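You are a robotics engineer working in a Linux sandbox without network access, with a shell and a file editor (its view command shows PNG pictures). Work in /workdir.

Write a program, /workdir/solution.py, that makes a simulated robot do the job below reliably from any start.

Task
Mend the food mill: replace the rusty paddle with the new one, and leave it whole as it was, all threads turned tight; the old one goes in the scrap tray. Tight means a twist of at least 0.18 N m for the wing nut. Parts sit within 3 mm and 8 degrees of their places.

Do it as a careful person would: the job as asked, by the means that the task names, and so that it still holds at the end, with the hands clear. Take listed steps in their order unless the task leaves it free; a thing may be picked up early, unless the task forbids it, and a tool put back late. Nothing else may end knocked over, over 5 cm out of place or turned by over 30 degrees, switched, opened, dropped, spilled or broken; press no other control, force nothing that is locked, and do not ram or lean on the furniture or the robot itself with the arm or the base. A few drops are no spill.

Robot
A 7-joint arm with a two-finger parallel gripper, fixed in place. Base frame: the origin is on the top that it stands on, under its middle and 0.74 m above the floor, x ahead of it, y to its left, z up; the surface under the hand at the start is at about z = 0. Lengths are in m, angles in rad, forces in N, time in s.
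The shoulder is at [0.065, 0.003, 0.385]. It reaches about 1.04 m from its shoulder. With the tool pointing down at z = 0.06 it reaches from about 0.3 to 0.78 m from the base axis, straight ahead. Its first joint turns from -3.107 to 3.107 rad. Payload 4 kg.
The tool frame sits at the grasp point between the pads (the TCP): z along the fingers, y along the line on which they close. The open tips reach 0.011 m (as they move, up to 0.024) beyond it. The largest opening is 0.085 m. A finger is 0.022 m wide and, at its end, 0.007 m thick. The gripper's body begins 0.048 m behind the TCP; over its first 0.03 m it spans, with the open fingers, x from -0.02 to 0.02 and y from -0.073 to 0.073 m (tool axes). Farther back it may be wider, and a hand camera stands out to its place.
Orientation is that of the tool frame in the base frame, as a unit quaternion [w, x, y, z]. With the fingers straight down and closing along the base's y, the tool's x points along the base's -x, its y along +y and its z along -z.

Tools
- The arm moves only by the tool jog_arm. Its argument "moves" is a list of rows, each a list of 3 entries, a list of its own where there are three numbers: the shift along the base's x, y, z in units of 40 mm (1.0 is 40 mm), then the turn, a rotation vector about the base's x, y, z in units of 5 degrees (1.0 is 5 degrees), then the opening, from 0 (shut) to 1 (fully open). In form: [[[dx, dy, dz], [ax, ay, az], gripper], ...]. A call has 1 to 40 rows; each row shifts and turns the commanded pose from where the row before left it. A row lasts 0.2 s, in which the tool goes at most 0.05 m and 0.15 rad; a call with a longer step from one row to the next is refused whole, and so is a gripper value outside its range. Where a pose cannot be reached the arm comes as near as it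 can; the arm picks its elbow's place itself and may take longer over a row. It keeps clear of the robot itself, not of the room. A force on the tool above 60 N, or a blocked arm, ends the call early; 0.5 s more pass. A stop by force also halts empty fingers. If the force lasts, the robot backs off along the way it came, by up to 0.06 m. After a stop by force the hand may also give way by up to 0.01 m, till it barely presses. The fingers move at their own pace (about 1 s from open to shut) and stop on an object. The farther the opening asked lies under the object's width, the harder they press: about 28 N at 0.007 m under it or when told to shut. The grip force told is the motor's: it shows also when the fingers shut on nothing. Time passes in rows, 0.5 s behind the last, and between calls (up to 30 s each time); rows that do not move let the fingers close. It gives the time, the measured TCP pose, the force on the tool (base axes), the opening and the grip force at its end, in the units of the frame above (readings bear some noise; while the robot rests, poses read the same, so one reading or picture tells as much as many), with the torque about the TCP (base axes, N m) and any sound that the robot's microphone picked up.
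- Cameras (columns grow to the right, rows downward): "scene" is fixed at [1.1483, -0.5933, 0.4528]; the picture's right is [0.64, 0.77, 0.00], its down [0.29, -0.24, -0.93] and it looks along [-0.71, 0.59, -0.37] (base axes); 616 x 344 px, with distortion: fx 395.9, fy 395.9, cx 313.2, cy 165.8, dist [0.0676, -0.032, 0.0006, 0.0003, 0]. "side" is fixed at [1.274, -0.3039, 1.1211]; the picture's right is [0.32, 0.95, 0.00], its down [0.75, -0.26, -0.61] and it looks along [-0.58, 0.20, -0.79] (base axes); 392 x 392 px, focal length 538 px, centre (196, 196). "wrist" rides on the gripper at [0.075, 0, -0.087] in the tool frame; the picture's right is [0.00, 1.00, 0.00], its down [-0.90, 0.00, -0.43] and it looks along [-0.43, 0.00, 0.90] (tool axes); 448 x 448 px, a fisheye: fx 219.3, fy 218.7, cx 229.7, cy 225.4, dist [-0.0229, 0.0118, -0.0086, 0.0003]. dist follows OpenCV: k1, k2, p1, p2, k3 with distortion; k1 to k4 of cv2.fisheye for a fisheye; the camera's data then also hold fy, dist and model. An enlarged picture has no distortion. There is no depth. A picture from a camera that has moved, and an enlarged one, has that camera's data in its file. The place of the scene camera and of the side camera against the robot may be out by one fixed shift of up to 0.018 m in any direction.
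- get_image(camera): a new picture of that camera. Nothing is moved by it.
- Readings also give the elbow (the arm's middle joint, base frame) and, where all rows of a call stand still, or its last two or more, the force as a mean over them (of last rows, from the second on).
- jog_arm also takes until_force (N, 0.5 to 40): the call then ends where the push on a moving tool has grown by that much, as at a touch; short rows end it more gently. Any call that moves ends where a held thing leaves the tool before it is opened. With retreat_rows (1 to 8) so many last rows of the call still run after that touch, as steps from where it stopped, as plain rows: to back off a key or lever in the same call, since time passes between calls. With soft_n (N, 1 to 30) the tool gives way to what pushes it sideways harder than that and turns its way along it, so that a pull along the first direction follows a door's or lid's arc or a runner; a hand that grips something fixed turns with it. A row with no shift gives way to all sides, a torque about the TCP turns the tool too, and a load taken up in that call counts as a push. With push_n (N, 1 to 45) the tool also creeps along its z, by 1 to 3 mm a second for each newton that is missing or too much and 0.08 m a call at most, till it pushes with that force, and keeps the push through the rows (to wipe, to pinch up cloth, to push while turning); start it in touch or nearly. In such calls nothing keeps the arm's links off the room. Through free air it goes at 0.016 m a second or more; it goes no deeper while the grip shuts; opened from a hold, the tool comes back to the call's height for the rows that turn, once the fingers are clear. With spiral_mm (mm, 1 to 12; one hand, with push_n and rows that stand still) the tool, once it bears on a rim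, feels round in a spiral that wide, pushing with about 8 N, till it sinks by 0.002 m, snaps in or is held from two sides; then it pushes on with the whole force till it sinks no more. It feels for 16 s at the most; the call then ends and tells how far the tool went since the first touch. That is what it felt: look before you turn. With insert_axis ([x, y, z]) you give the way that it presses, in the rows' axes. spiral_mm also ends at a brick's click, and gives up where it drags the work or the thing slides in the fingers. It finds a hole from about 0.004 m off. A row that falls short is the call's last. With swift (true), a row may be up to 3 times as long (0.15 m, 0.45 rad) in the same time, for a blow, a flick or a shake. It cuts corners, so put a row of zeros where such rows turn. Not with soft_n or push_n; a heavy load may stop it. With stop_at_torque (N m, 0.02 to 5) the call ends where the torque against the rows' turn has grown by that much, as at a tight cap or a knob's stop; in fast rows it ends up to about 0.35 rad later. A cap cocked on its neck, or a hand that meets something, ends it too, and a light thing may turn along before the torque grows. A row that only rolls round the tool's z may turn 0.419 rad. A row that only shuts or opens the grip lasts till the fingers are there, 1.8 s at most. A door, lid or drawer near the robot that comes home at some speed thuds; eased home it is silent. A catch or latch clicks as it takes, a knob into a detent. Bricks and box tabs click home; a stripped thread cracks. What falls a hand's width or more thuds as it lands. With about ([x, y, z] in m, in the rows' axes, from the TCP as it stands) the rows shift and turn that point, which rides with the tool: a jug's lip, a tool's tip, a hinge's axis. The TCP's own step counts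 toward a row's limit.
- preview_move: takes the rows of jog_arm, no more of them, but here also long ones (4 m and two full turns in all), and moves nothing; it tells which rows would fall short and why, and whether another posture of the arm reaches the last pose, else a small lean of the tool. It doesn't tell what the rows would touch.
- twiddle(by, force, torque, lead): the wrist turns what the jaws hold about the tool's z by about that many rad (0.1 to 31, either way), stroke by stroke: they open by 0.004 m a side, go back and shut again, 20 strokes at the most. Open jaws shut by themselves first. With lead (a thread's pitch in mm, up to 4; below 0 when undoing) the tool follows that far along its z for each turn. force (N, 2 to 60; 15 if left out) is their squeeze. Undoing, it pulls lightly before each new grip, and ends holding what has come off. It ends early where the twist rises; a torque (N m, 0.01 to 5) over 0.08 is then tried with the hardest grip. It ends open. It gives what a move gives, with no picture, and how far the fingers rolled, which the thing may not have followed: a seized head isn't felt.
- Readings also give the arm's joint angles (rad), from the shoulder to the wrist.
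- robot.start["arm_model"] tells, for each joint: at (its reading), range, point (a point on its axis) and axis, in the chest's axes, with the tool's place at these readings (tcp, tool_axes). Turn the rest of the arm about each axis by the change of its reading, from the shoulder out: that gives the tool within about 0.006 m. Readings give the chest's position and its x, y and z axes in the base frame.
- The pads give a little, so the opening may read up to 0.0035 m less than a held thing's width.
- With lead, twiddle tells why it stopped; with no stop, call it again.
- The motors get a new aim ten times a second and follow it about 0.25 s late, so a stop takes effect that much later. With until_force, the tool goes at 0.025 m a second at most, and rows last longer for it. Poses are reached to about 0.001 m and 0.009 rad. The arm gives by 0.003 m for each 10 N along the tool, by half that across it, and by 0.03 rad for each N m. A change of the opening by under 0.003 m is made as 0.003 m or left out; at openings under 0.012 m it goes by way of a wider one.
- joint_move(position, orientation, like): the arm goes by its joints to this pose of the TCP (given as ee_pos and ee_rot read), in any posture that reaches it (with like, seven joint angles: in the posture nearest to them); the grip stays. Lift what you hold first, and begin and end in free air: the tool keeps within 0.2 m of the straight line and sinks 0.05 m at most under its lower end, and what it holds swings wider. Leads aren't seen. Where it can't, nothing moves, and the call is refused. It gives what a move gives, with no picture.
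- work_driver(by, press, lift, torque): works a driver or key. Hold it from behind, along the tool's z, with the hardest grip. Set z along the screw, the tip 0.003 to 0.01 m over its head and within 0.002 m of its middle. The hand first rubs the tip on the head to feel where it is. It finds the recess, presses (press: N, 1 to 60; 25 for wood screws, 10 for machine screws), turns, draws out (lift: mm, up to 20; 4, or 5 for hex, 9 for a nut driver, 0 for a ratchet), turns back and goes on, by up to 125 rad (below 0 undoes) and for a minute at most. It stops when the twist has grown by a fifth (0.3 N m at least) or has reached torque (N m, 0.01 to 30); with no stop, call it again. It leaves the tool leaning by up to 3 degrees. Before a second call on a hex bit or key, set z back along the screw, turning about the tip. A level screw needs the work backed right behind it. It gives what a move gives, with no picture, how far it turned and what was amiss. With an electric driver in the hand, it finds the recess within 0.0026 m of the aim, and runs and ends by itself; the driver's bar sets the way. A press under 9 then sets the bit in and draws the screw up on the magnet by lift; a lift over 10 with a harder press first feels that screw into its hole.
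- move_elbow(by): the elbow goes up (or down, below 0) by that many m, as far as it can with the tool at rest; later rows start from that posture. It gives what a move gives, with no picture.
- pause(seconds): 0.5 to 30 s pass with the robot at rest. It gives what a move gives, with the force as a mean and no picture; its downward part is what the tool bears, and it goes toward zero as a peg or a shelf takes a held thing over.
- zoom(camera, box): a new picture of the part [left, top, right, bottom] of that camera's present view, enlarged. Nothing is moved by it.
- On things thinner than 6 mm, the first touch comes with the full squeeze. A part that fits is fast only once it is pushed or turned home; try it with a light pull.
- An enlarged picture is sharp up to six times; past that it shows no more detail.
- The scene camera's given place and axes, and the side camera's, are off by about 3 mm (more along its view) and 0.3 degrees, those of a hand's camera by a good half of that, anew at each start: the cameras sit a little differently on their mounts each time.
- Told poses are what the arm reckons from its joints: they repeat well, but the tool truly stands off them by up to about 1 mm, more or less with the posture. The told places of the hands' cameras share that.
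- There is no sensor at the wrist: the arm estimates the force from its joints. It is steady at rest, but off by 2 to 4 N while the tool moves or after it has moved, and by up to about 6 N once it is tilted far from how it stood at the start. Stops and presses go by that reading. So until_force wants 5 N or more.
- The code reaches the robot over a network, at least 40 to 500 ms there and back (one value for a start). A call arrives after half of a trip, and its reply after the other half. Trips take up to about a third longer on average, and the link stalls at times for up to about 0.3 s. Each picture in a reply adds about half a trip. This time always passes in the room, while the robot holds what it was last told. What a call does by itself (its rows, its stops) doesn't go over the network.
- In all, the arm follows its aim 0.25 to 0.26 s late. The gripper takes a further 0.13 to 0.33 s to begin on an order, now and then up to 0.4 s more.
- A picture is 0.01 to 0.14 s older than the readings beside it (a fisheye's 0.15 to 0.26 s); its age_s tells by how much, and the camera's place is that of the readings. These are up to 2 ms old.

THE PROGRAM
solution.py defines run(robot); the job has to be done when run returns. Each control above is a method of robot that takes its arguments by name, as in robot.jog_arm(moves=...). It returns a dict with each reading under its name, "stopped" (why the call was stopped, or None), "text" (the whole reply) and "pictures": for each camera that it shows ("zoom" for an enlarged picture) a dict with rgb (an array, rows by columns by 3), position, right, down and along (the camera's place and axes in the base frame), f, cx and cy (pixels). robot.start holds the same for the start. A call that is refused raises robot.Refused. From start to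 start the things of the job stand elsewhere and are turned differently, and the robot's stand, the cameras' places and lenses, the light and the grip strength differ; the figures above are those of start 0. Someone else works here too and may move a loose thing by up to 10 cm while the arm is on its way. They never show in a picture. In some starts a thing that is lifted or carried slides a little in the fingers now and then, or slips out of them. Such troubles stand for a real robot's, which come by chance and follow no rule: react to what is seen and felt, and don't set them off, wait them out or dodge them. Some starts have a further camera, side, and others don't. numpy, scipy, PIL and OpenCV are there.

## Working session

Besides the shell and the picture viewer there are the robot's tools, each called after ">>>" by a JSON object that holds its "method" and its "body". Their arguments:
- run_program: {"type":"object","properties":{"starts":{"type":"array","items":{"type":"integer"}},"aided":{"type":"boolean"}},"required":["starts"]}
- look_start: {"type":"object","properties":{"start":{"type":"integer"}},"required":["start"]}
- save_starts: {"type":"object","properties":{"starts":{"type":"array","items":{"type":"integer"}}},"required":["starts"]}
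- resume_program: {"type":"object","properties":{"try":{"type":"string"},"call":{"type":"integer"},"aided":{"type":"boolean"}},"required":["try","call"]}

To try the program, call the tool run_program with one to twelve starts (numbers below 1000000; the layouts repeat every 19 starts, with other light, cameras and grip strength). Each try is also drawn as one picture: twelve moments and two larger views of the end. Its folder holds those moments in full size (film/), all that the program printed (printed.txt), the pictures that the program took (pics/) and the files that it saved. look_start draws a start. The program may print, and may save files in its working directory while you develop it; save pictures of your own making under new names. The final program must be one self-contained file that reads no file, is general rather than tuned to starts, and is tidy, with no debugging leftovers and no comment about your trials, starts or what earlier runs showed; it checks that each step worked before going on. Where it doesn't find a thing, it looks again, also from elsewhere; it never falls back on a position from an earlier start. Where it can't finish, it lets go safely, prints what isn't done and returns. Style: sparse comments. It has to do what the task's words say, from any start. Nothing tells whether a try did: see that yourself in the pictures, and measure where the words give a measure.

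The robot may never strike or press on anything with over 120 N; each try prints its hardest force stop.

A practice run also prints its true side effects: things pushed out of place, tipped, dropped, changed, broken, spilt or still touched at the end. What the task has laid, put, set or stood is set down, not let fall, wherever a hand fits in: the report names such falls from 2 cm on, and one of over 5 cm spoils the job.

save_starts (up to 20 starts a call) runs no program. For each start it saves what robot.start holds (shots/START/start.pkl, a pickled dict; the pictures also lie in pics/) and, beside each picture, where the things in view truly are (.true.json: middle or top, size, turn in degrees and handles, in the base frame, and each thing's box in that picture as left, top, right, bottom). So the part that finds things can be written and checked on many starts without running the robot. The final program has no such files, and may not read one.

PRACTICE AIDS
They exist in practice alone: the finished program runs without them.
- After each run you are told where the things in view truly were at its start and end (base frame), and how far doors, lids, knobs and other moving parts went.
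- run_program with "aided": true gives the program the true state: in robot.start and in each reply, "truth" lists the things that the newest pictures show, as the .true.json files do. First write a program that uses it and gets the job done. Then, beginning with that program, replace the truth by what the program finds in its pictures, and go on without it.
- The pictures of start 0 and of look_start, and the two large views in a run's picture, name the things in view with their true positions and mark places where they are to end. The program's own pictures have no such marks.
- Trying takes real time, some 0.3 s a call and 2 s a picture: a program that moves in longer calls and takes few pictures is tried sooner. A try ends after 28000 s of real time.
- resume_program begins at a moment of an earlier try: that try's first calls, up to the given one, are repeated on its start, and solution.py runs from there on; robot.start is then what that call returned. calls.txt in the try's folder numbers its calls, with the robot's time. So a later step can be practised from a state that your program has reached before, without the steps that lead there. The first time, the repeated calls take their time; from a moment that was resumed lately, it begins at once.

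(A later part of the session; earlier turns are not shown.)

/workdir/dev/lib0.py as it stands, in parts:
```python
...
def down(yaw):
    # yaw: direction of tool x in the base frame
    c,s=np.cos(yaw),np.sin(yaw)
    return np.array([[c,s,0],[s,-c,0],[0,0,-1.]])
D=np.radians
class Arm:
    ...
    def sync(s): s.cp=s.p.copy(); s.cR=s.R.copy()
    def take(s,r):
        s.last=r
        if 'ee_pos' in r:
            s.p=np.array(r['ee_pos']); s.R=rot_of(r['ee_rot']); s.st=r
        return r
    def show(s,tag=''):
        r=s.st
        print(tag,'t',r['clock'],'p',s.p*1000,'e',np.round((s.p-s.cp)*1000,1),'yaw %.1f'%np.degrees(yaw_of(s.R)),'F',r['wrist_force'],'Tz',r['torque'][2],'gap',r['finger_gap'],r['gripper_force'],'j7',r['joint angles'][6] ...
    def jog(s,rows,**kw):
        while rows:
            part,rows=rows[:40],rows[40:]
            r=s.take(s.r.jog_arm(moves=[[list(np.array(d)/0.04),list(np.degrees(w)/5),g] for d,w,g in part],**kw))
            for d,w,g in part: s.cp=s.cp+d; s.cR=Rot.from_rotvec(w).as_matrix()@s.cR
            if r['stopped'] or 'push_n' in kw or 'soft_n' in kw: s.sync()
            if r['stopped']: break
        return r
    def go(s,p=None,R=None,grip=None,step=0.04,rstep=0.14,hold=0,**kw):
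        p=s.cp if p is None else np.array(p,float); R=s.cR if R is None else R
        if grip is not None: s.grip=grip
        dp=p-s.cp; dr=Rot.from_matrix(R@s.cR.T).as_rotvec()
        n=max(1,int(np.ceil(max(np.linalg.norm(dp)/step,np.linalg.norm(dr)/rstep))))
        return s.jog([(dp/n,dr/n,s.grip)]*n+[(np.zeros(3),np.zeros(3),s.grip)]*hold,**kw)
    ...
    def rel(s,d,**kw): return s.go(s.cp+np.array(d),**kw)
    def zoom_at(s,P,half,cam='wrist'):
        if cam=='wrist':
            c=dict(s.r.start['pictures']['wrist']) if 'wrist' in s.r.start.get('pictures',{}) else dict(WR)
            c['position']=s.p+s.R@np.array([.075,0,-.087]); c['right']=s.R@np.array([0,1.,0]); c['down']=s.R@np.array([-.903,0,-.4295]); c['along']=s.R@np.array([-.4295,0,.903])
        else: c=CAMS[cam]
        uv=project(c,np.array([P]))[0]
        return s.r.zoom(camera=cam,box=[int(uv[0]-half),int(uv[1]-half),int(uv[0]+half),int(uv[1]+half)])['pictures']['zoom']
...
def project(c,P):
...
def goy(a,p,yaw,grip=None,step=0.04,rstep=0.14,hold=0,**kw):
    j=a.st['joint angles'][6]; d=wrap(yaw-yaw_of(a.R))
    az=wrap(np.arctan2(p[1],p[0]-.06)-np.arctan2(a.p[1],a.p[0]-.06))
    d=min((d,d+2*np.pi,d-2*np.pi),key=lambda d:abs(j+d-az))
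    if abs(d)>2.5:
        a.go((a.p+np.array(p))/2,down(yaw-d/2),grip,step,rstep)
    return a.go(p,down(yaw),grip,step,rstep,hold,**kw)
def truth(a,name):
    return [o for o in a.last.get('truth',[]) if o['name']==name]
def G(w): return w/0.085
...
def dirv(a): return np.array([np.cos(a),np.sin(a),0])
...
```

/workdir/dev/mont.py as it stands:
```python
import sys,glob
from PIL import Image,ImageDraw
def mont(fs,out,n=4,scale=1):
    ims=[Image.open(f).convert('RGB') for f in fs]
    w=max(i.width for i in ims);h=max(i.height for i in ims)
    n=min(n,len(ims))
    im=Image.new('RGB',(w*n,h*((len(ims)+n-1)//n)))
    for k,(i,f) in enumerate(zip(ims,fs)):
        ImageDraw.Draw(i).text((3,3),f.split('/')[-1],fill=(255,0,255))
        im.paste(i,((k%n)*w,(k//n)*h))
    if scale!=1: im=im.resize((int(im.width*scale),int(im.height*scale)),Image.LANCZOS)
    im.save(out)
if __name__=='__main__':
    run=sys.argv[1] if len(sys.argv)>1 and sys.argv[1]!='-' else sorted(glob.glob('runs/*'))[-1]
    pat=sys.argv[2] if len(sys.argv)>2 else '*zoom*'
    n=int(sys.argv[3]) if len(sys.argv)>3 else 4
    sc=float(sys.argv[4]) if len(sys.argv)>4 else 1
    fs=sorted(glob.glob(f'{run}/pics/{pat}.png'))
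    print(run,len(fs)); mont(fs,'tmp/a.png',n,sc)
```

>>> {"method": "resume_program", "body": {"try": "009_start0", "call": 303, "aided": true}}

```text
start 0: the program ran to its end; ended at 482 s after 48 calls; force stops 0; side effects: fm nut1 is still touched; picture: runs/010_start0/film.png
truly, at the start (base frame, m): new paddle middle [0.462, 0.11, 0.042], turned -90.0 degrees; red bridge middle [0.537, -0.099, 0.103], turned 135.0 degrees; mill crank middle [0.545, -0.07, 0.135], turned 75.0 degrees; wing nut middle [0.607, -0.168, 0.118], turned 135.0 degrees; wing nut middle [0.468, -0.03, 0.118], turned 135.0 degrees; rusty paddle middle [0.537, -0.099, 0.086], turned 75.0 degrees; scrap top [0.66, -0.236, 0.004], turned -37.0 degrees
truly, at the end (base frame, m): new paddle middle [0.462, 0.11, 0.042], turned -90.0 degrees; red bridge middle [0.537, -0.099, 0.103], turned 135.0 degrees; mill crank middle [0.621, 0.085, 0.024], turned 75.0 degrees; wing nut middle [0.607, -0.168, 0.118], turned 135.0 degrees; wing nut middle [0.468, -0.03, 0.118], turned -174.0 degrees; rusty paddle middle [0.537, -0.099, 0.086], turned 75.0 degrees; scrap top [0.66, -0.236, 0.004], turned -37.0 degrees; scrap tray middle [0.66, -0.236, 0.011], turned -37.0 degrees; leaflet middle [0.361, -0.335, 0.133], turned 127.0 degrees
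0 yaw 45.6 z 0.1339 T 0.63 gap 0.0164 27.3 (-105.0, [0.108, 0.128]) [] None
1 yaw 42.1 z 0.1339 T 0.81 gap 0.0167 28.1 (-108.0, [0.108, 0.128]) [] None
2 yaw 38.1 z 0.1339 T 0.72 gap 0.0167 27.2 (-112.0, [0.108, 0.128]) [] None
3 yaw 34.1 z 0.1339 T 0.63 gap 0.017 28.2 (-115.0, [0.108, 0.128]) [] None
4 yaw 30.1 z 0.1338 T 0.7 gap 0.0177 27.9 (-119.0, [0.108, 0.128]) [] None
5 yaw 26.2 z 0.1338 T 0.91 gap 0.0177 27.6 (-122.0, [0.108, 0.128]) [] None
6 yaw 22.4 z 0.1337 T 1.03 gap 0.0183 27.8 (-125.0, [0.108, 0.128]) [] None
7 yaw 18.5 z 0.1336 T 1.11 gap 0.0189 28.2 (-127.0, [0.108, 0.128]) [] None
8 yaw 14.6 z 0.1335 T 1.08 gap 0.0195 27.8 (-130.0, [0.108, 0.128]) [] None
9 yaw 10.6 z 0.1333 T 1.16 gap 0.0205 27.6 (-133.0, [0.108, 0.128]) [] None
10 yaw 6.5 z 0.1333 T 1.27 gap 0.0211 28.1 (-136.0, [0.108, 0.128]) [] None
11 yaw 2.5 z 0.1332 T 1.29 gap 0.0217 28.1 (-139.0, [0.108, 0.128]) [] None
12 yaw -1.3 z 0.1331 T 1.19 gap 0.0223 27.4 (-142.0, [0.108, 0.128]) [] None
13 yaw -5.0 z 0.1331 T 1.38 gap 0.0232 27.7 (-144.0, [0.108, 0.128]) [] None
14 yaw -9.2 z 0.133 T 1.48 gap 0.0236 27.4 (-147.0, [0.108, 0.128]) [] None
15 yaw -13.0 z 0.133 T 1.44 gap 0.0245 27.8 (-150.0, [0.108, 0.128]) [] None
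16 yaw -17.1 z 0.1329 T 1.46 gap 0.0251 27.4 (-154.0, [0.108, 0.128]) [] None
17 yaw -20.9 z 0.1329 T 1.6 gap 0.0257 27.5 (-157.0, [0.108, 0.128]) [] None
18 yaw -24.7 z 0.1328 T 1.53 gap 0.026 28.2 (-160.0, [0.108, 0.128]) [] None
19 yaw -28.7 z 0.1328 T 1.63 gap 0.0267 28.4 (-163.0, [0.108, 0.128]) [] None
20 yaw -32.8 z 0.1328 T 1.77 gap 0.0273 28.1 (-166.0, [0.108, 0.128]) [] None
21 yaw -36.5 z 0.1327 T 1.78 gap 0.0279 28.0 (-170.0, [0.108, 0.128]) [] None
22 yaw -40.6 z 0.1327 T 1.95 gap 0.0285 27.4 (-173.0, [0.108, 0.128]) [] None
23 yaw -46.7 z 0.1322 T 0.64 gap 0.026 27.5 (-174.0, [0.108, 0.128]) [] None
```

```bash
cd /workdir
cat > dev/t6.py <<'EOF'
def tr(a,n): return [(o['centre'],o['yaw'],o['tilt'],o['foot_top_z']) for o in truth(a,n)]
def run(robot):
    a=Arm(robot)
    N=C+0.098*U
    a.go(N+0.2*Z); Q=np.array([0.55,0.2,0])
    a.go(Q+0.2*Z); a.go(Q+0.04*Z); a.go(Q+0.015*Z,until_force=5); a.show('touch')
    a.go(grip=G(0.046)); a.go(Q+0.07*Z); a.zoom_at(Q+0.01*Z,37); a.zoom_at(Q+0.01*Z,15,'scene'); print(tr(a,'wing nut'))
    a.go(Q+0.3*Z)
    r=robot.joint_move(position=[0.55,-0.1,0.35],orientation=[0,np.cos(D(-22.5)),np.sin(D(-22.5)),0],like=[-0.2,0.5,0,1.4,0,1.2,-0.6]); a.take(r); a.sync(); a.show('jm'); print(r['joint angles'],r['elbow'])
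    N=C-0.098*U
    a.go(N+0.2*Z,down(D(-45))); a.zoom_at(N+0.118*Z,37); a.go(N+0.1335*Z,step=0.02); a.show('down')
    r=robot.twiddle(by=-6.3,force=25,lead=-1.0); a.take(r); a.sync(); print(r['text']); a.zoom_at(N+0.118*Z,15,'scene'); print(tr(a,'wing nut'))
EOF
cat dev/lib0.py dev/t6.py > solution.py
```

```text
(no output)
```

>>> {"method": "resume_program", "body": {"try": "006_start0", "call": 126, "aided": true}}

```text
start 0: the program ran to its end; ended at 279 s after 15 calls; force stops 0; side effects: none; picture: runs/011_start0/film.png
truly, at the start (base frame, m): new paddle middle [0.462, 0.11, 0.042], turned -90.0 degrees; red bridge middle [0.537, -0.099, 0.103], turned 135.0 degrees; mill crank middle [0.545, -0.07, 0.135], turned 75.0 degrees; wing nut middle [0.607, -0.168, 0.118], turned 135.0 degrees; wing nut middle [0.468, -0.03, 0.118], turned 135.0 degrees; rusty paddle middle [0.537, -0.099, 0.086], turned 75.0 degrees; scrap top [0.66, -0.236, 0.004], turned -37.0 degrees
truly, at the end (base frame, m): new paddle middle [0.462, 0.11, 0.042], turned -90.0 degrees; red bridge middle [0.537, -0.099, 0.103], turned 135.0 degrees; mill crank middle [0.621, 0.085, 0.024], turned 75.0 degrees; wing nut middle [0.607, -0.168, 0.118], turned -81.0 degrees; wing nut middle [0.55, 0.2, 0.01], turned -66.0 degrees; rusty paddle middle [0.537, -0.099, 0.086], turned 75.0 degrees; scrap top [0.66, -0.236, 0.004], turned -37.0 degrees; scrap tray middle [0.66, -0.236, 0.011], turned -37.0 degrees; leaflet middle [0.361, -0.335, 0.133], turned 127.0 degrees
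touch t 223.0 p [549.7 200.3  23.6] e [0. 0. 0.] yaw 134.2 F [0.6, 0.8, 0.7] Tz -0.03 gap 0.0164 28.0 j7 1.033 STOP stopped in row 1: the force on the tool changed by as much as was aske 
[([0.607, -0.168, 0.118], 135.0, 0, [0.108, 0.128]), ([0.55, 0.2, 0.01], -66.0, 0, [0.0, 0.02])]
jm t 237.7 p [550.  -99.7 349.8] e [0. 0. 0.] yaw -44.9 F [2.2, 0.2, 1.8] Tz -0.08 gap 0.0465 0.1 j7 -0.581  
[-0.199, 0.496, 0.003, 1.384, 0.0, 1.26, -0.581] [0.2549, -0.0449, 0.7549]
down t 241.0 p [ 606.9 -168.4  133.8] e [ 0.2 -0.1  0.3] yaw -44.8 F [-0.4, 0.0, 1.1] Tz -0.01 gap 0.0465 0.0 j7 -0.468  
clock: 278.4
ee_pos: [0.6069, -0.1688, 0.1363]
ee_rot: [-0.002, 0.786, 0.618, 0.002]
wrist_force: [0.9, -1.0, -0.2]
mean force: [0.93, -1.05, -0.2]
torque: [0.27, 0.26, 0.0]
finger_gap: 0.0264
gripper_force: 0.0
joint angles: [-0.532, 0.955, -0.44, 1.347, 0.44, 0.935, 1.328]
elbow: [0.3521, -0.179, 0.6299]
chest position: [0.0, -0.0001, 0.3849]
chest axes: [[1.0, 0.0, 0.0], [0.0, 1.0, 0.0], [0.0, 0.0, 1.0]]
fingers rolled: -6.301
strokes: 4
[([0.607, -0.168, 0.118], -81.0, 0, [0.108, 0.128]), ([0.55, 0.2, 0.01], -66.0, 0, [0.0, 0.02])]
```

```bash
cd /workdir; tail -8 runs/011_start0/calls.txt
```

```text
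134 225.9 s zoom
135 227.9 s jog_arm
136 237.7 s joint_move
137 239.3 s jog_arm
138 239.5 s zoom
139 241.0 s jog_arm
140 278.4 s twiddle
141 278.6 s zoom
```

```bash
cd /workdir
cat > dev/t6.py <<'EOF'
def tr(a,n): return [(o['centre'],o['yaw'],o['tilt'],o['foot_top_z']) for o in truth(a,n)]
O=np.zeros(3)
def run(robot):
    a=Arm(robot)
    N=C-0.098*U
    a.go(N+0.1335*Z,down(D(-45)),G(0.046))
    for k in range(15):
        rows=[] if k==0 else [(-0.004*Z,O,0),(O,O,G(0.046))]+[(O,-np.pi/8*Z,G(0.046))]*8+[(0.0004*Z,O,G(0.046))]
        rows+=[(O,O,0)]+[(O,np.pi/8*Z,0)]*8
        a.grip=0; a.jog(rows); z0=a.p[2]; f0=a.st['wrist_force'][2]
        a.rel([0,0,0.004],step=0.004); print(k,a.st['clock'],z0,round(a.p[2]-z0,4),round(a.st['wrist_force'][2]-f0,1),a.st['finger_gap'],a.st['joint angles'],a.st['elbow'][2])
        if a.p[2]-z0>0.003 and a.st['wrist_force'][2]-f0>-4: break
    a.rel([0,0,0.02],step=0.01); a.show('up')
    a.zoom_at(N+0.13*Z,40); print(tr(a,'wing nut'))
    a.take(robot.move_elbow(by=0.3)); a.sync(); print(a.st['clock'],a.st['joint angles'],a.st['elbow'])
    a.go(N+0.2*Z); Q=np.array([0.5,0.25,0])
    a.go(Q+0.2*Z); a.go(Q+0.04*Z); a.go(Q+0.015*Z,until_force=5); a.show('touch')
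    a.go(grip=G(0.046)); a.go(Q+0.2*Z)
    goy(a,C+0.2*Z,D(-45),G(0.055)); a.zoom_at(C+0.108*Z,37); a.zoom_at(C-0.098*U+0.108*Z,37)
    a.go(C+0.122*Z,step=0.02); a.go(grip=0); a.show('grip')
    for k in range(3): a.rel([0,0,0.008],step=0.004); a.show('up')
    a.rel([0,0,0.02]); a.zoom_at(a.p-0.02*Z-0.05*U,110); a.zoom_at(C+0.11*Z,29,'scene'); print(tr(a,'red bridge'),tr(a,'rusty paddle'))
    Q=np.array([0.38,0.27,0])
    a.go(C+0.22*Z); a.go(Q+0.22*Z,down(D(45))); a.go(Q+0.035*Z); a.go(Q+0.01*Z,until_force=5); a.show('touch')
    a.go(grip=G(0.055)); a.go(Q+0.1*Z); a.zoom_at(Q+0.01*Z,37);a.zoom_at(Q+0.01*Z+0.098*dirv(D(45)),37); a.go(Q+0.22*Z)
    a.go(C+0.2*Z,down(D(-15)),G(0.04)); a.zoom_at(C+0.08*Z,80); a.go(C+0.125*Z,step=0.02); a.go(grip=0); a.show('grip')
    for k in range(3): a.rel([0,0,0.008],step=0.004); a.show('up')
    a.rel([0,0,0.08]); a.zoom_at(a.p-0.05*Z,90); a.zoom_at(a.p-0.05*Z,29,'scene'); print(tr(a,'rusty paddle'))
    Q=np.array([0.675,-0.25,0])
    a.go(Q+0.23*Z); a.go(Q+0.1*Z); a.go(Q+0.07*Z,until_force=5); a.show('touch')
    a.go(grip=G(0.04)); a.go(Q+0.22*Z)
    a.go(C+0.2*Z); a.zoom_at(C+0.05*Z,37); a.zoom_at(C+0.08*Z,90); a.zoom_at(C+0.05*Z,33,'side')
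EOF
cat dev/lib0.py dev/t6.py > solution.py
```

```text
(no output)
```

>>> {"method": "resume_program", "body": {"try": "011_start0", "call": 139, "aided": true}}

```text
start 0: the program ran to its end; ended at 421 s after 76 calls; force stops 0; side effects: none; picture: runs/012_start0/film.png
truly, at the start (base frame, m): new paddle middle [0.462, 0.11, 0.042], turned -90.0 degrees; red bridge middle [0.537, -0.099, 0.103], turned 135.0 degrees; mill crank middle [0.545, -0.07, 0.135], turned 75.0 degrees; wing nut middle [0.607, -0.168, 0.118], turned 135.0 degrees; wing nut middle [0.468, -0.03, 0.118], turned 135.0 degrees; rusty paddle middle [0.537, -0.099, 0.086], turned 75.0 degrees; scrap top [0.66, -0.236, 0.004], turned -37.0 degrees
truly, at the end (base frame, m): new paddle middle [0.462, 0.11, 0.042], turned -90.0 degrees; red bridge middle [0.381, 0.271, 0.005], turned -135.0 degrees; mill crank middle [0.621, 0.085, 0.024], turned 75.0 degrees; wing nut middle [0.499, 0.25, 0.01], turned -68.0 degrees; wing nut middle [0.55, 0.2, 0.01], turned -66.0 degrees; rusty paddle middle [0.675, -0.25, 0.046], turned 76.0 degrees; scrap top [0.661, -0.236, 0.004], turned -37.0 degrees; scrap tray middle [0.661, -0.236, 0.011], turned -37.0 degrees; leaflet middle [0.361, -0.335, 0.133], turned 127.0 degrees
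1366 0.0002 -7.3 0.0161 [-0.716, 1.1, -0.888, 1.332, 0.88, 1.121, 2.07] 0.5801
8 320.0 0.1368 0.0001 -7.6 0.0161 [-0.716, 1.098, -0.885, 1.335, 0.88, 1.117, 2.068] 0.581
9 329.5 0.1374 0.0002 -6.5 0.0161 [-0.719, 1.096, -0.89, 1.342, 0.888, 1.114, 2.063] 0.581
10 338.5 0.138 0.0 -7.0 0.0161 [-0.719, 1.098, -0.89, 1.337, 0.881, 1.119, 2.07] 0.5809
11 347.7 0.1382 0.0 -6.6 0.0161 [-0.719, 1.096, -0.89, 1.339, 0.883, 1.117, 2.065] 0.582
12 356.6 0.1382 0.0042 -1.4 0.0164 [-0.723, 1.091, -0.899, 1.339, 0.881, 1.126, 2.068] 0.5831
up t 357.7 p [ 606.6 -169.5  162.9] e [-0.1 -1.2  0.6] yaw 134.7 F [-1.4, -0.9, -0.3] Tz -0.37 gap 0.0164 27.5 j7 2.084  
[([0.607, -0.169, 0.149], -68.0, 0, [0.139, 0.159]), ([0.55, 0.2, 0.01], -66.0, 0, [0.0, 0.02])]
360.4 [-0.346, 0.864, -0.086, 1.346, 0.084, 0.934, 2.59] [0.3588, -0.1129, 0.6579]
touch t 367.2 p [499.9 249.6  24.3] e [0. 0. 0.] yaw 134.7 F [-0.2, -0.8, 1.0] Tz 0.1 gap 0.0164 28.0 j7 1.747 STOP stopped in row 1: the force on the tool changed by as much as was aske 
grip t 380.1 p [538.2 -98.4 122.2] e [0.8 0.6 0.2] yaw -45.0 F [0.3, -0.2, 0.5] Tz 0.0 gap 0.0279 27.6 j7 -0.01  
up t 381.1 p [537.5 -97.6 129.3] e [ 0.1  1.4 -0.7] yaw -45.0 F [0.5, -0.1, -2.6] Tz -0.23 gap 0.0279 27.9 j7 -0.017  
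up t 382.4 p [538.  -98.1 137.8] e [ 0.6  0.9 -0.2] yaw -45.0 F [0.0, -0.2, -0.7] Tz -0.25 gap 0.0279 27.9 j7 -0.028  
up t 383.7 p [538.4 -97.5 146. ] e [ 1.   1.5 -0. ] yaw -45.0 F [-0.7, -1.9, -2.0] Tz -0.26 gap 0.0279 27.9 j7 -0.038  
[([0.539, -0.098, 0.148], 135.0, 0, [0.143, 0.153])] [([0.538, -0.099, 0.086], 76.0, 0, [0.044, 0.128])]
touch t 392.2 p [381.7 270.5  24. ] e [0. 0. 0.] yaw 44.8 F [0.7, -1.0, -0.2] Tz 0.13 gap 0.0279 27.8 j7 0.431 STOP stopped in row 1: the force on the tool changed by as much as was aske 
grip t 402.7 p [536.6 -98.6 125.4] e [-0.8  0.4  0.4] yaw -14.8 F [3.0, -1.2, 0.9] Tz 0.09 gap 0.0161 27.7 j7 0.407  
up t 403.8 p [536.4 -98.8 133.6] e [-1.   0.2  0.6] yaw -14.8 F [2.7, -2.4, -0.2] Tz -0.19 gap 0.0161 27.6 j7 0.398  
up t 405.0 p [536.5 -98.4 141.7] e [-0.9  0.6  0.7] yaw -14.8 F [1.0, 0.2, -0.7] Tz -0.29 gap 0.0161 28.2 j7 0.389  
up t 406.3 p [536.5 -98.2 149.3] e [-0.9  0.8  0.3] yaw -14.8 F [1.0, 1.1, -0.9] Tz -0.37 gap 0.0161 27.9 j7 0.38  
[([0.537, -0.099, 0.191], 76.0, 0, [0.148, 0.233])]
touch t 414.0 p [ 673.9 -249.2   85.2] e [0. 0. 0.] yaw -14.8 F [1.5, -1.3, 0.1] Tz -0.03 gap 0.0161 28.0 j7 0.384 STOP stopped in row 1: the force on the tool changed by as much as was aske
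```

```bash
cd /workdir; head -8 runs/012_start0/printed.txt; python3 dev/mont.py - '*zoom*' 4 0.7
```

```text
0 247.3 0.1352 0.0001 -8.8 0.0152 [-0.775, 1.187, -1.073, 1.337, 1.052, 1.222, 1.983] 0.5478
1 256.4 0.1342 0.0001 -7.8 0.0161 [-0.7, 1.079, -0.829, 1.339, 0.827, 1.08, 2.1] 0.5881
2 265.7 0.1348 0.0 -6.1 0.0155 [-0.73, 1.114, -0.916, 1.339, 0.909, 1.126, 2.053] 0.575
3 274.7 0.1357 0.0 -7.5 0.0155 [-0.7, 1.079, -0.834, 1.339, 0.833, 1.086, 2.096] 0.5879
4 283.8 0.1352 0.0001 -7.3 0.0161 [-0.719, 1.098, -0.885, 1.342, 0.883, 1.108, 2.065] 0.5811
5 292.8 0.1361 0.0001 -7.1 0.0161 [-0.719, 1.098, -0.887, 1.339, 0.88, 1.114, 2.07] 0.581
6 301.9 0.1362 0.0002 -6.5 0.0161 [-0.717, 1.101, -0.888, 1.333, 0.881, 1.121, 2.07] 0.5799
7 310.9 0.1366 0.0002 -7.3 0.0161 [-0.716, 1.1, -0.888, 1.332, 0.88, 1.121, 2.07] 0.5801
runs/012_start0 13
```

View /workdir/tmp/a.png

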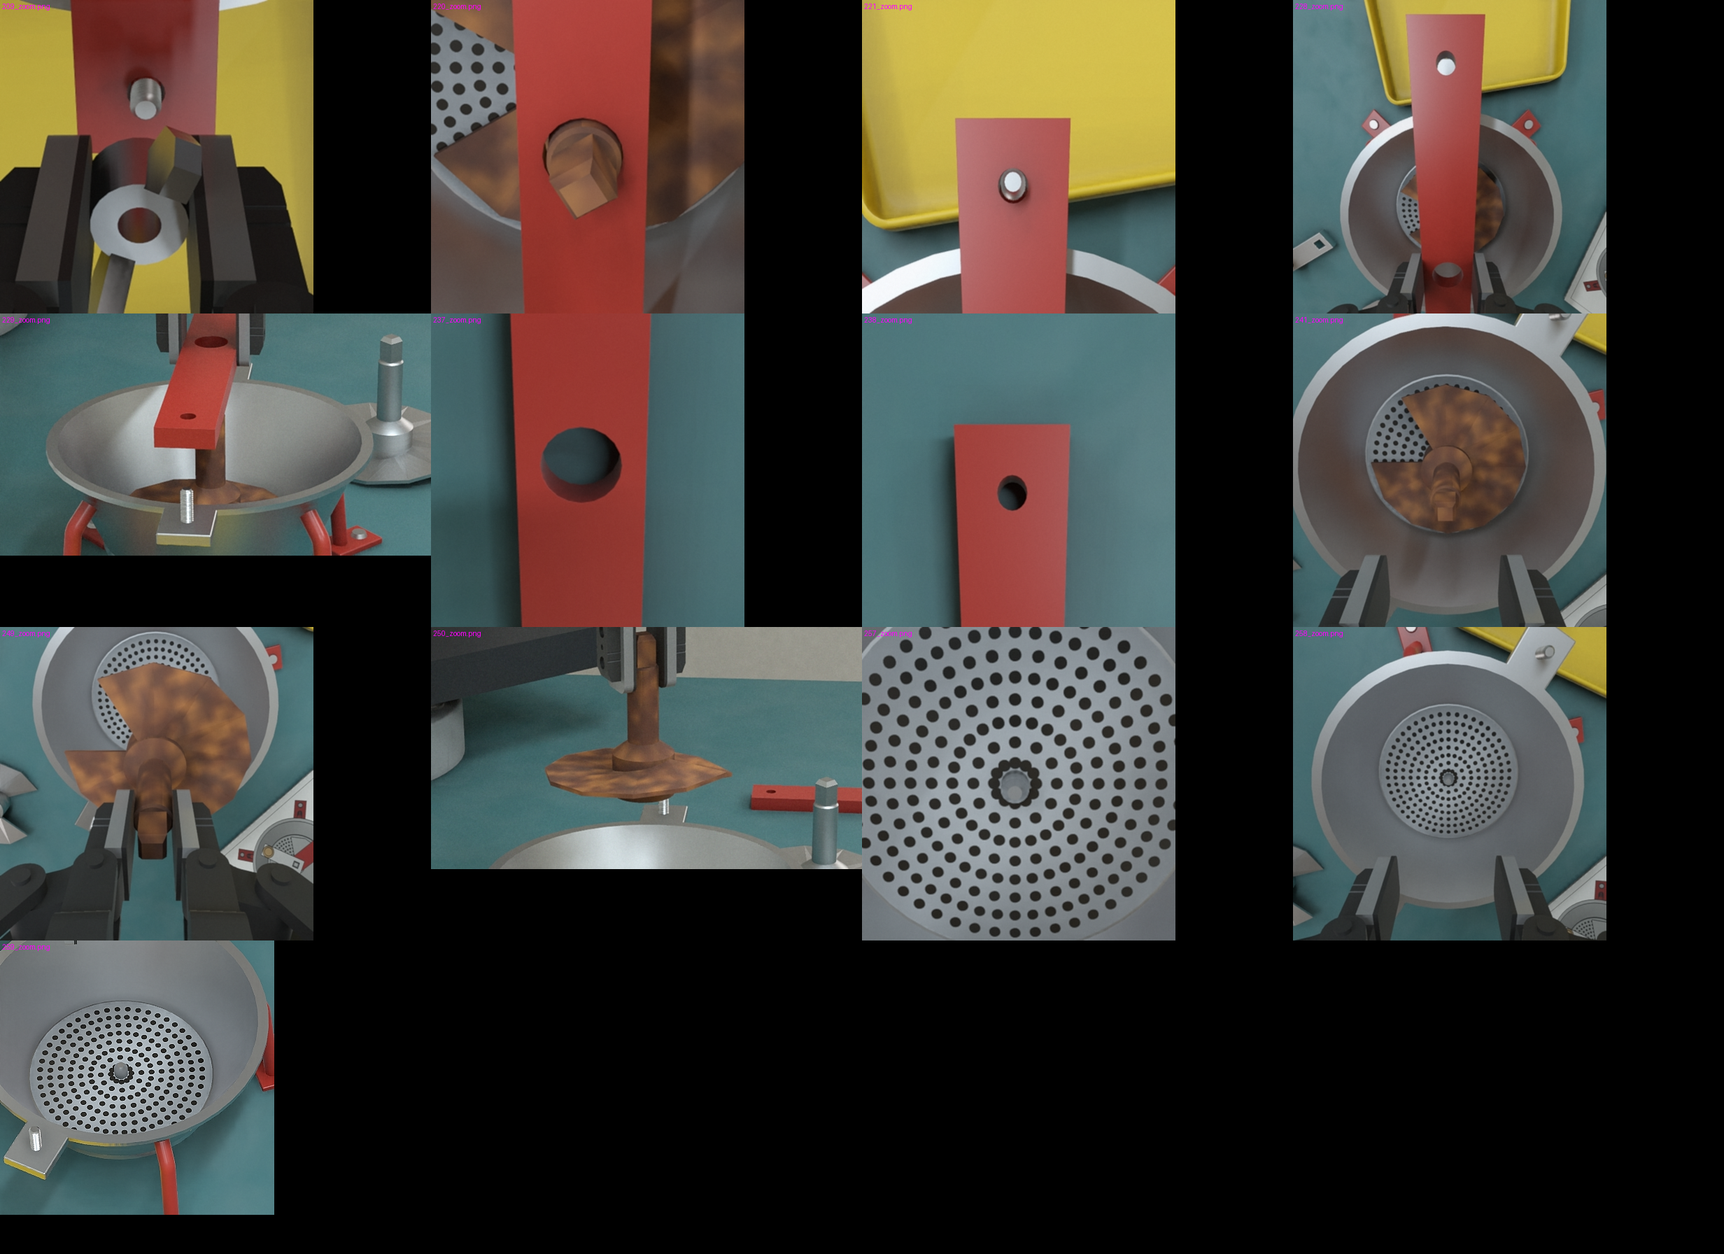

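```bash
cd /workdir; tail -1 runs/012_start0/calls.txt
cat >> dev/lib0.py <<'EOF'
def tr(a,n): return [(o['centre'],o['yaw'],o['tilt'],o['foot_top_z']) for o in truth(a,n)]
def settle(a,p,gain=0.7):
    log=[]
    for k in range(5):
        e=np.array(p)-a.p; log.append(np.round(e*1000,1))
        if np.hypot(*e[:2])<0.0003: break
        a.rel(gain*e*[1,1,0])
    print('settle',*log)
def top(a,P,yaw,h,halfs):
    goy(a,np.array(P)-0.075*dirv(yaw)+(h-0.087)*Z,yaw)
    for q in halfs: a.zoom_at(P,q)
EOF
cat > dev/t7.py <<'EOF'
def run(robot):
    a=Arm(robot); a.grip=1
    for y in (-45,45,135): top(a,C+0.098*Z,D(y),0.2,[125])
    K=np.array([0.621,0.085,0.012]); top(a,K,D(-15),0.16,[66])
    N=np.array([0.55,0.2,0.01]); top(a,N,D(-66),0.15,[37]); a.go(N+0.05*Z-0.03*dirv(D(24)),down(D(24)));a.zoom_at(N,37); a.go(N+0.04*Z+0.05*dirv(D(24)));a.zoom_at(N,37); a.go(N+0.1*Z)
    B=np.array([0.381,0.271,0.01]); top(a,B,D(45),0.2,[120,37])
    top(a,B+0.098*dirv(D(45)),D(45),0.15,[37]);top(a,B-0.098*dirv(D(45)),D(45),0.15,[37])
    P=np.array([0.462,0.11,0]); a.go(a.p+0.1*Z); top(a,P+0.01*Z,D(-30),0.22,[60,37]); a.zoom_at(P+0.042*Z,28,'scene')
    a.go(P+0.14*Z,grip=G(0.04)); a.zoom_at(P+0.04*Z,70); a.go(P+0.09*Z);settle(a,P+0.09*Z); a.go(a.cp-0.008*Z); a.go(grip=0); a.show('grip'); a.zoom_at(P+0.04*Z,90)
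    a.rel([0,0,0.14]); a.go(C+0.23*Z,down(D(50))); a.go(C+0.23*Z,down(D(135))); a.go(C+0.145*Z); settle(a,C+0.145*Z); a.zoom_at(a.p-0.04*Z,90)
    a.go(a.cp-0.03*Z,step=0.002,until_force=6); a.show('touch'); a.go(grip=G(0.04)); a.rel([0,0,0.06]); top(a,C+0.128*Z,D(135),0.14,[70,37]); print(tr(a,'new paddle'))
    a.go(B+0.2*Z,down(D(45)),G(0.055)); a.go(B+0.03*Z); settle(a,B+0.03*Z); a.go(a.cp*[1,1,0]+0.025*Z); a.go(grip=0); a.show('grip'); a.zoom_at(a.p-0.02*Z+0.05*dirv(D(45)),110)
    a.rel([0,0,0.18]); a.go(C+0.2*Z,down(D(-45))); a.go(C+0.16*Z); settle(a,C+0.16*Z); a.zoom_at(a.p-0.02*Z-0.05*U,110)
    a.go(a.cp-0.045*Z,step=0.002,until_force=6); a.show('touch'); print(tr(a,'red bridge')); a.zoom_at(C+0.11*Z,29,'scene'); print(tr(a,'red bridge'),tr(a,'new paddle'))
    a.go(grip=G(0.055)); a.rel([0,0,0.08]); a.zoom_at(C+0.11*Z,29,'scene'); print(tr(a,'red bridge'),tr(a,'new paddle'))
    K=np.array([0.621,0.085,0])-0.0055*dirv(D(75))
    goy(a,K+0.2*Z,D(255),G(0.05)); a.go(K+0.035*Z); settle(a,K+0.035*Z); a.go(a.cp*[1,1,0]+0.026*Z); a.go(grip=0); a.show('grip'); a.zoom_at(a.p-0.014*Z,66)
    P=C+0.024*dirv(D(75)); a.rel([0,0,0.18]); a.go(P+0.2*Z); a.go(P+0.16*Z); settle(a,P+0.16*Z); a.zoom_at(a.p-0.014*Z,66)
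    a.go(a.cp-0.035*Z,step=0.002,until_force=6); a.show('touch'); a.go(grip=G(0.05)); a.rel([0,0,0.08]);a.zoom_at(C+0.11*Z,29,'scene'); print(tr(a,'mill crank'),tr(a,'new paddle'))
EOF
cat dev/lib0.py dev/t7.py > solution.py
```

```text
215 420.4 s zoom
```

>>> {"method": "resume_program", "body": {"try": "012_start0", "call": 215, "aided": true}}

```text
start 0: the program ran to its end; ended at 528 s after 89 calls; force stops 0; side effects: none; picture: runs/013_start0/film.png
truly, at the start (base frame, m): new paddle middle [0.462, 0.11, 0.042], turned -90.0 degrees; red bridge middle [0.537, -0.099, 0.103], turned 135.0 degrees; mill crank middle [0.545, -0.07, 0.135], turned 75.0 degrees; wing nut middle [0.607, -0.168, 0.118], turned 135.0 degrees; wing nut middle [0.468, -0.03, 0.118], turned 135.0 degrees; rusty paddle middle [0.537, -0.099, 0.086], turned 75.0 degrees; scrap top [0.66, -0.236, 0.004], turned -37.0 degrees
truly, at the end (base frame, m): new paddle middle [0.538, -0.098, 0.086], turned 75.0 degrees; red bridge middle [0.538, -0.099, 0.103], turned 135.0 degrees; mill crank middle [0.545, -0.07, 0.135], turned 75.0 degrees; wing nut middle [0.499, 0.25, 0.01], turned -68.0 degrees; wing nut middle [0.55, 0.2, 0.01], turned -66.0 degrees; rusty paddle middle [0.675, -0.25, 0.046], turned 76.0 degrees; scrap top [0.661, -0.236, 0.004], turned -37.0 degrees; scrap tray middle [0.661, -0.236, 0.011], turned -37.0 degrees; leaflet middle [0.361, -0.335, 0.133], turned 127.0 degrees
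settle [0.2 0.  0.6]
grip t 458.4 p [462.6 110.2  81.7] e [ 0.6  0.2 -0.3] yaw -30.0 F [-0.3, -0.9, -0.4] Tz -0.01 gap 0.0155 27.4 j7 -0.031  
settle [0.3 0.4 0.4] [-0.5 -0.7  0.3] [ 0.2  0.1 -0.2]
touch t 471.9 p [537.2 -98.4 125.6] e [0. 0. 0.] yaw 134.8 F [1.3, 0.9, 0.5] Tz 0.0 gap 0.0155 27.9 j7 2.574 STOP stopped in row 12: the force on the tool changed by as much as was ask 
[([0.538, -0.098, 0.086], 75.0, 0, [0.044, 0.128])]
settle [0.9 0.  0.2] [0.9 0.  0.4] [-0.8 -0.2  0.3] [ 0.3 -0.3  0.4] [0.  0.  0.6]
grip t 486.8 p [381.1 271.   24.4] e [-0.8  0.3 -0.6] yaw 45.2 F [-1.2, -0.1, -0.4] Tz 0.02 gap 0.0279 27.8 j7 0.632  
settle [ 0.5 -0.1 -0.5] [ 0.5 -0.1  0. ] [ 0.5 -0.1 -0.1] [-0.9 -0.2 -0.1] [0.  0.6 0.7]
touch t 502.0 p [537.7 -99.2 122.6] e [0. 0. 0.] yaw -44.6 F [0.4, -1.1, -0.1] Tz -0.05 gap 0.0279 28.0 j7 0.099 STOP stopped in row 22: the force on the tool changed by as much as was ask 
[([0.538, -0.099, 0.103], 135.0, 0, [0.098, 0.108])]
[([0.538, -0.099, 0.103], 135.0, 0, [0.098, 0.108])] [([0.538, -0.098, 0.086], 75.0, 0, [0.044, 0.128])]
[([0.538, -0.099, 0.103], 135.0, 0, [0.098, 0.108])] [([0.538, -0.098, 0.086], 75.0, 0, [0.044, 0.128])]
settle [ 0.8 -0.2  0.4] [-0.4 -0.7 -0.1] [0.6 0.3 0.1] [0.4 0.3 0. ] [-0.2 -0.7  0.2]
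grip t 515.5 p [619.7  80.1  26.5] e [-0.6  1.2  0.5] yaw -105.3 F [-1.8, -0.9, 0.9] Tz -0.04 gap 0.0239 27.7 j7 -1.255  
settle [ 0.9 -0.5  0.4] [-0.1  0.2  0.2]
touch t 524.7 p [543.7 -76.1 138.6] e [0. 0. 0.] yaw -105.3 F [0.5, 0.4, 1.4] Tz 0.14 gap 0.0239 27.5 j7 -0.892 STOP stopped in row 14: the force on the tool changed by as much as was ask 
[([0.545, -0.07, 0.135], 75.0, 4, [0.108, 0.161])] [([0.538, -0.098, 0.086], 75.0, 0, [0.044, 0.128])]
```

```bash
cd /workdir; python3 dev/mont.py - '*zoom*' 6 0.55; ls runs/013_start0/pics/*zoom.png | xargs -n1 basename | tr '\n' ' '
```

```text
runs/013_start0 27
260_zoom.png 262_zoom.png 264_zoom.png 267_zoom.png 270_zoom.png 272_zoom.png 274_zoom.png 276_zoom.png 279_zoom.png 280_zoom.png 282_zoom.png 284_zoom.png 288_zoom.png 289_zoom.png 290_zoom.png 292_zoom.png 296_zoom.png 303_zoom.png 308_zoom.png 309_zoom.png 319_zoom.png 328_zoom.png 330_zoom.png 334_zoom.png 344_zoom.png 349_zoom.png 353_zoom.png 
```

View /workdir/tmp/a.png

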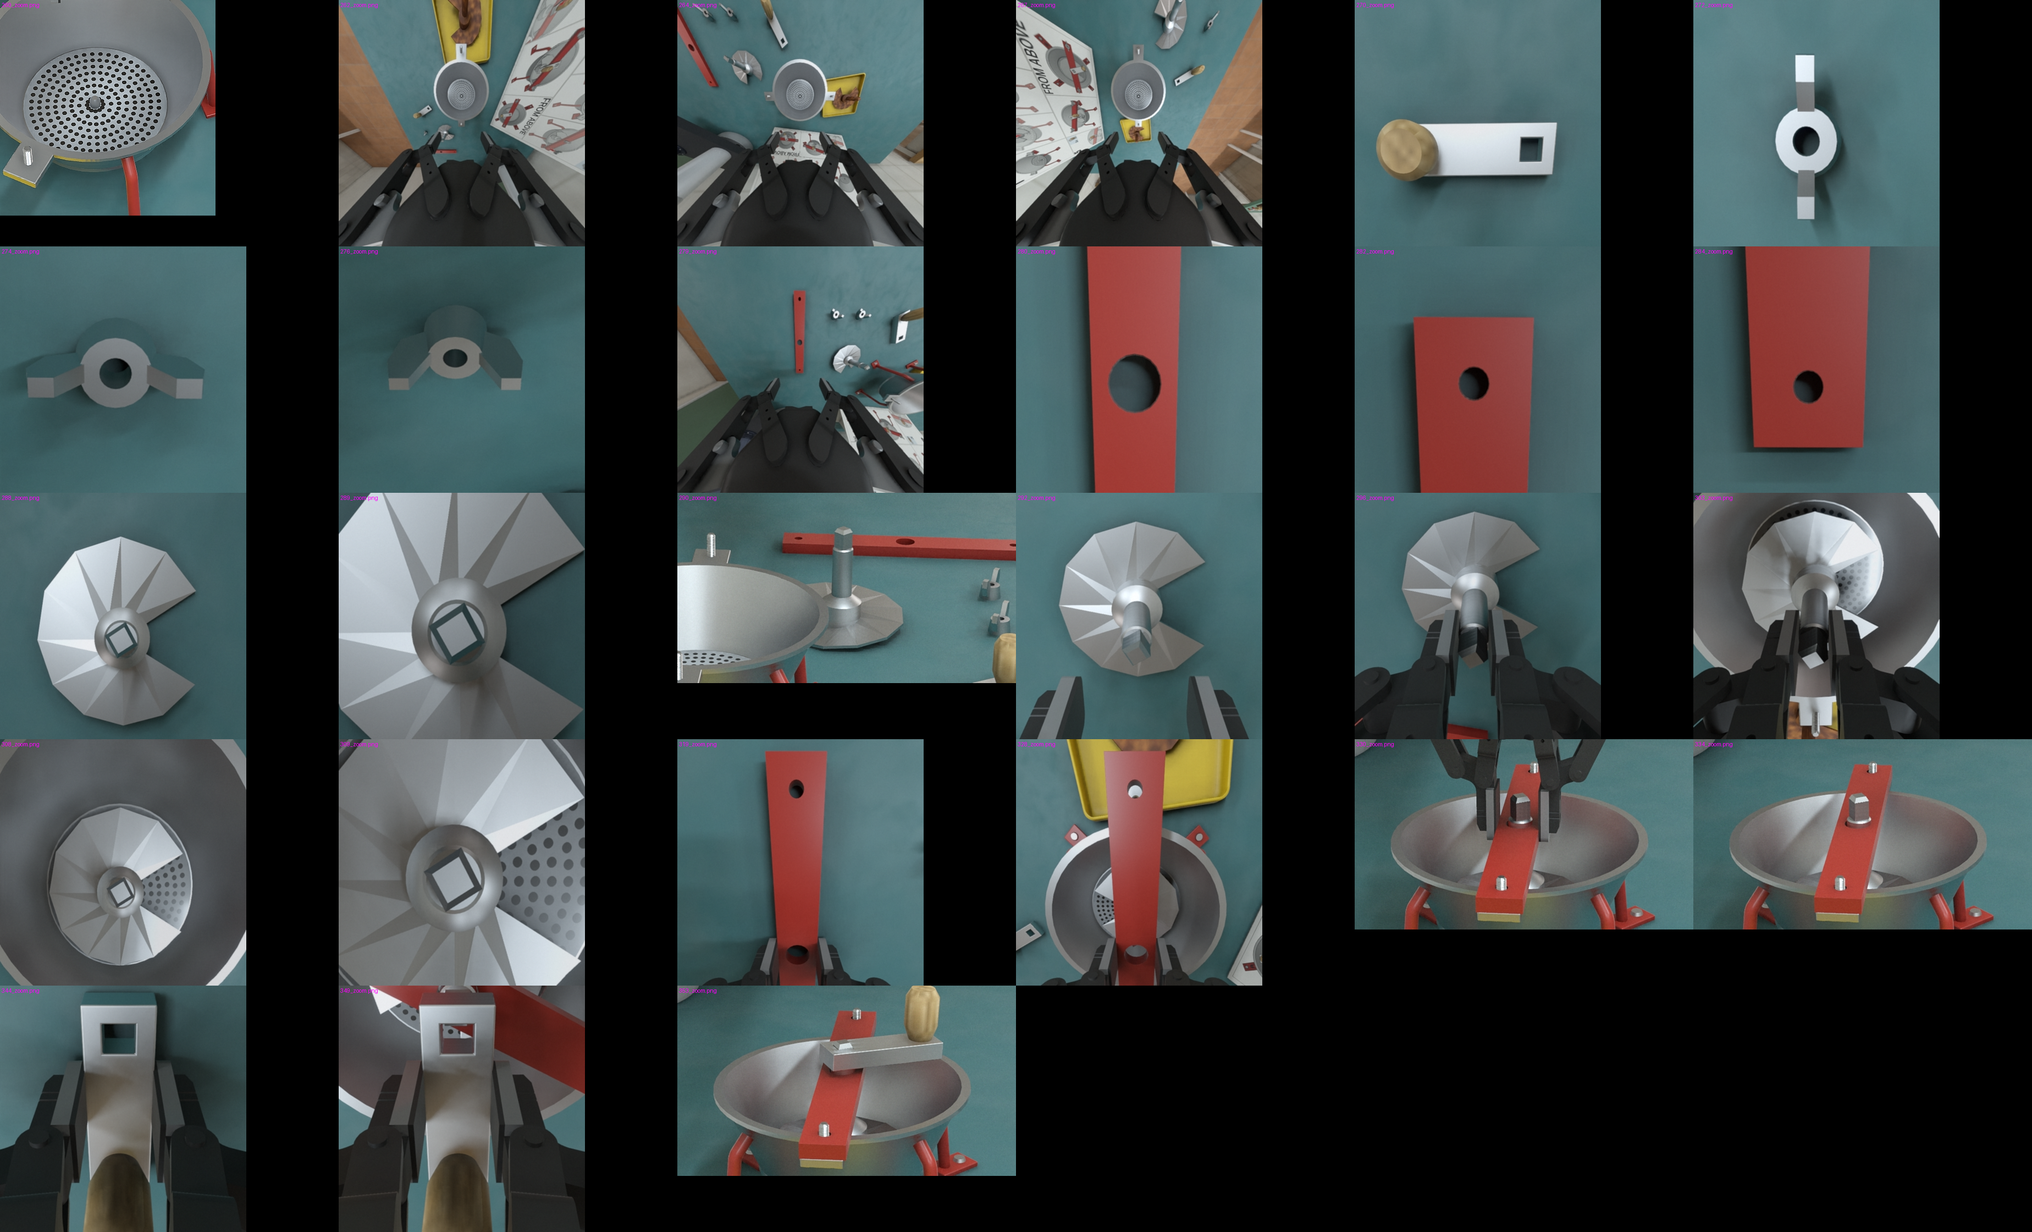

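```bash
cd /workdir
cat > dev/util.py <<'EOF'
import json,numpy as np,cv2,glob
def load(path):
    c=json.load(open(path+'.json'))
    for k in ('position','right','down','along','dist'):
        if k in c: c[k]=np.array(c[k],float)
    c['rgb']=cv2.imread(path+'.png')[...,::-1].copy()
    return c
def save(im,name='tmp/a.png'): cv2.imwrite(name,np.ascontiguousarray(im[...,::-1]))
def tile(ims,n):
    h=max(i.shape[0] for i in ims); w=max(i.shape[1] for i in ims); n=min(n,len(ims))
    out=np.zeros((h*((len(ims)+n-1)//n),w*n,3),np.uint8)
    for k,i in enumerate(ims): out[(k//n)*h:(k//n)*h+i.shape[0],(k%n)*w:(k%n)*w+i.shape[1]]=i
    return out
EOF
cat > tmp/r.py <<'EOF'
import sys; sys.path.insert(0,'dev')
from util import *; from lib0 import project,dirv,D,Z
def rect(c,P,e1,e2,half,n=560,tick=0.005):
    g=(np.arange(n)-n/2+.5)/n*2*half
    X=np.array(P)+g[None,:,None]*e1-g[:,None,None]*e2
    uv=project(c,X).astype(np.float32)
    im=cv2.remap(c['rgb'],uv[...,0],uv[...,1],cv2.INTER_CUBIC); o=im.copy()
    for t in np.arange(-int(half/tick),int(half/tick)+1):
        k=int(round(n/2-.5+t*tick/half*n/2)); col=(255,255,0) if t==0 else (0,0,255)
        cv2.line(o,(k,0),(k,n),col); cv2.line(o,(0,k),(n,k),col)
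    return cv2.addWeighted(im,.7,o,.3,0)
L=lambda k,r='013':load(f'runs/{r}_start0/pics/{k}_zoom')
f=lambda y:(dirv(D(y)),dirv(D(y+90)))
ims=[rect(L(270),[.621,.085,.011],*f(75),0.05),rect(L(272),[.55,.2,.011],*f(-66),0.022,tick=.002),rect(L(274),[.55,.2,.010],dirv(D(-66)),Z,0.022,tick=.002),
rect(L(288),[.462,.11,.01],*f(-90),0.06,tick=.01),rect(L(290),[.462,.11,.04],dirv(D(45.7)),Z,0.06,tick=.01),rect(L(260),[.5374,-.099,.098],*f(135),0.12,tick=.01)]
save(tile(ims,3))
EOF
python3 tmp/r.py
```

```text
(no output)
```

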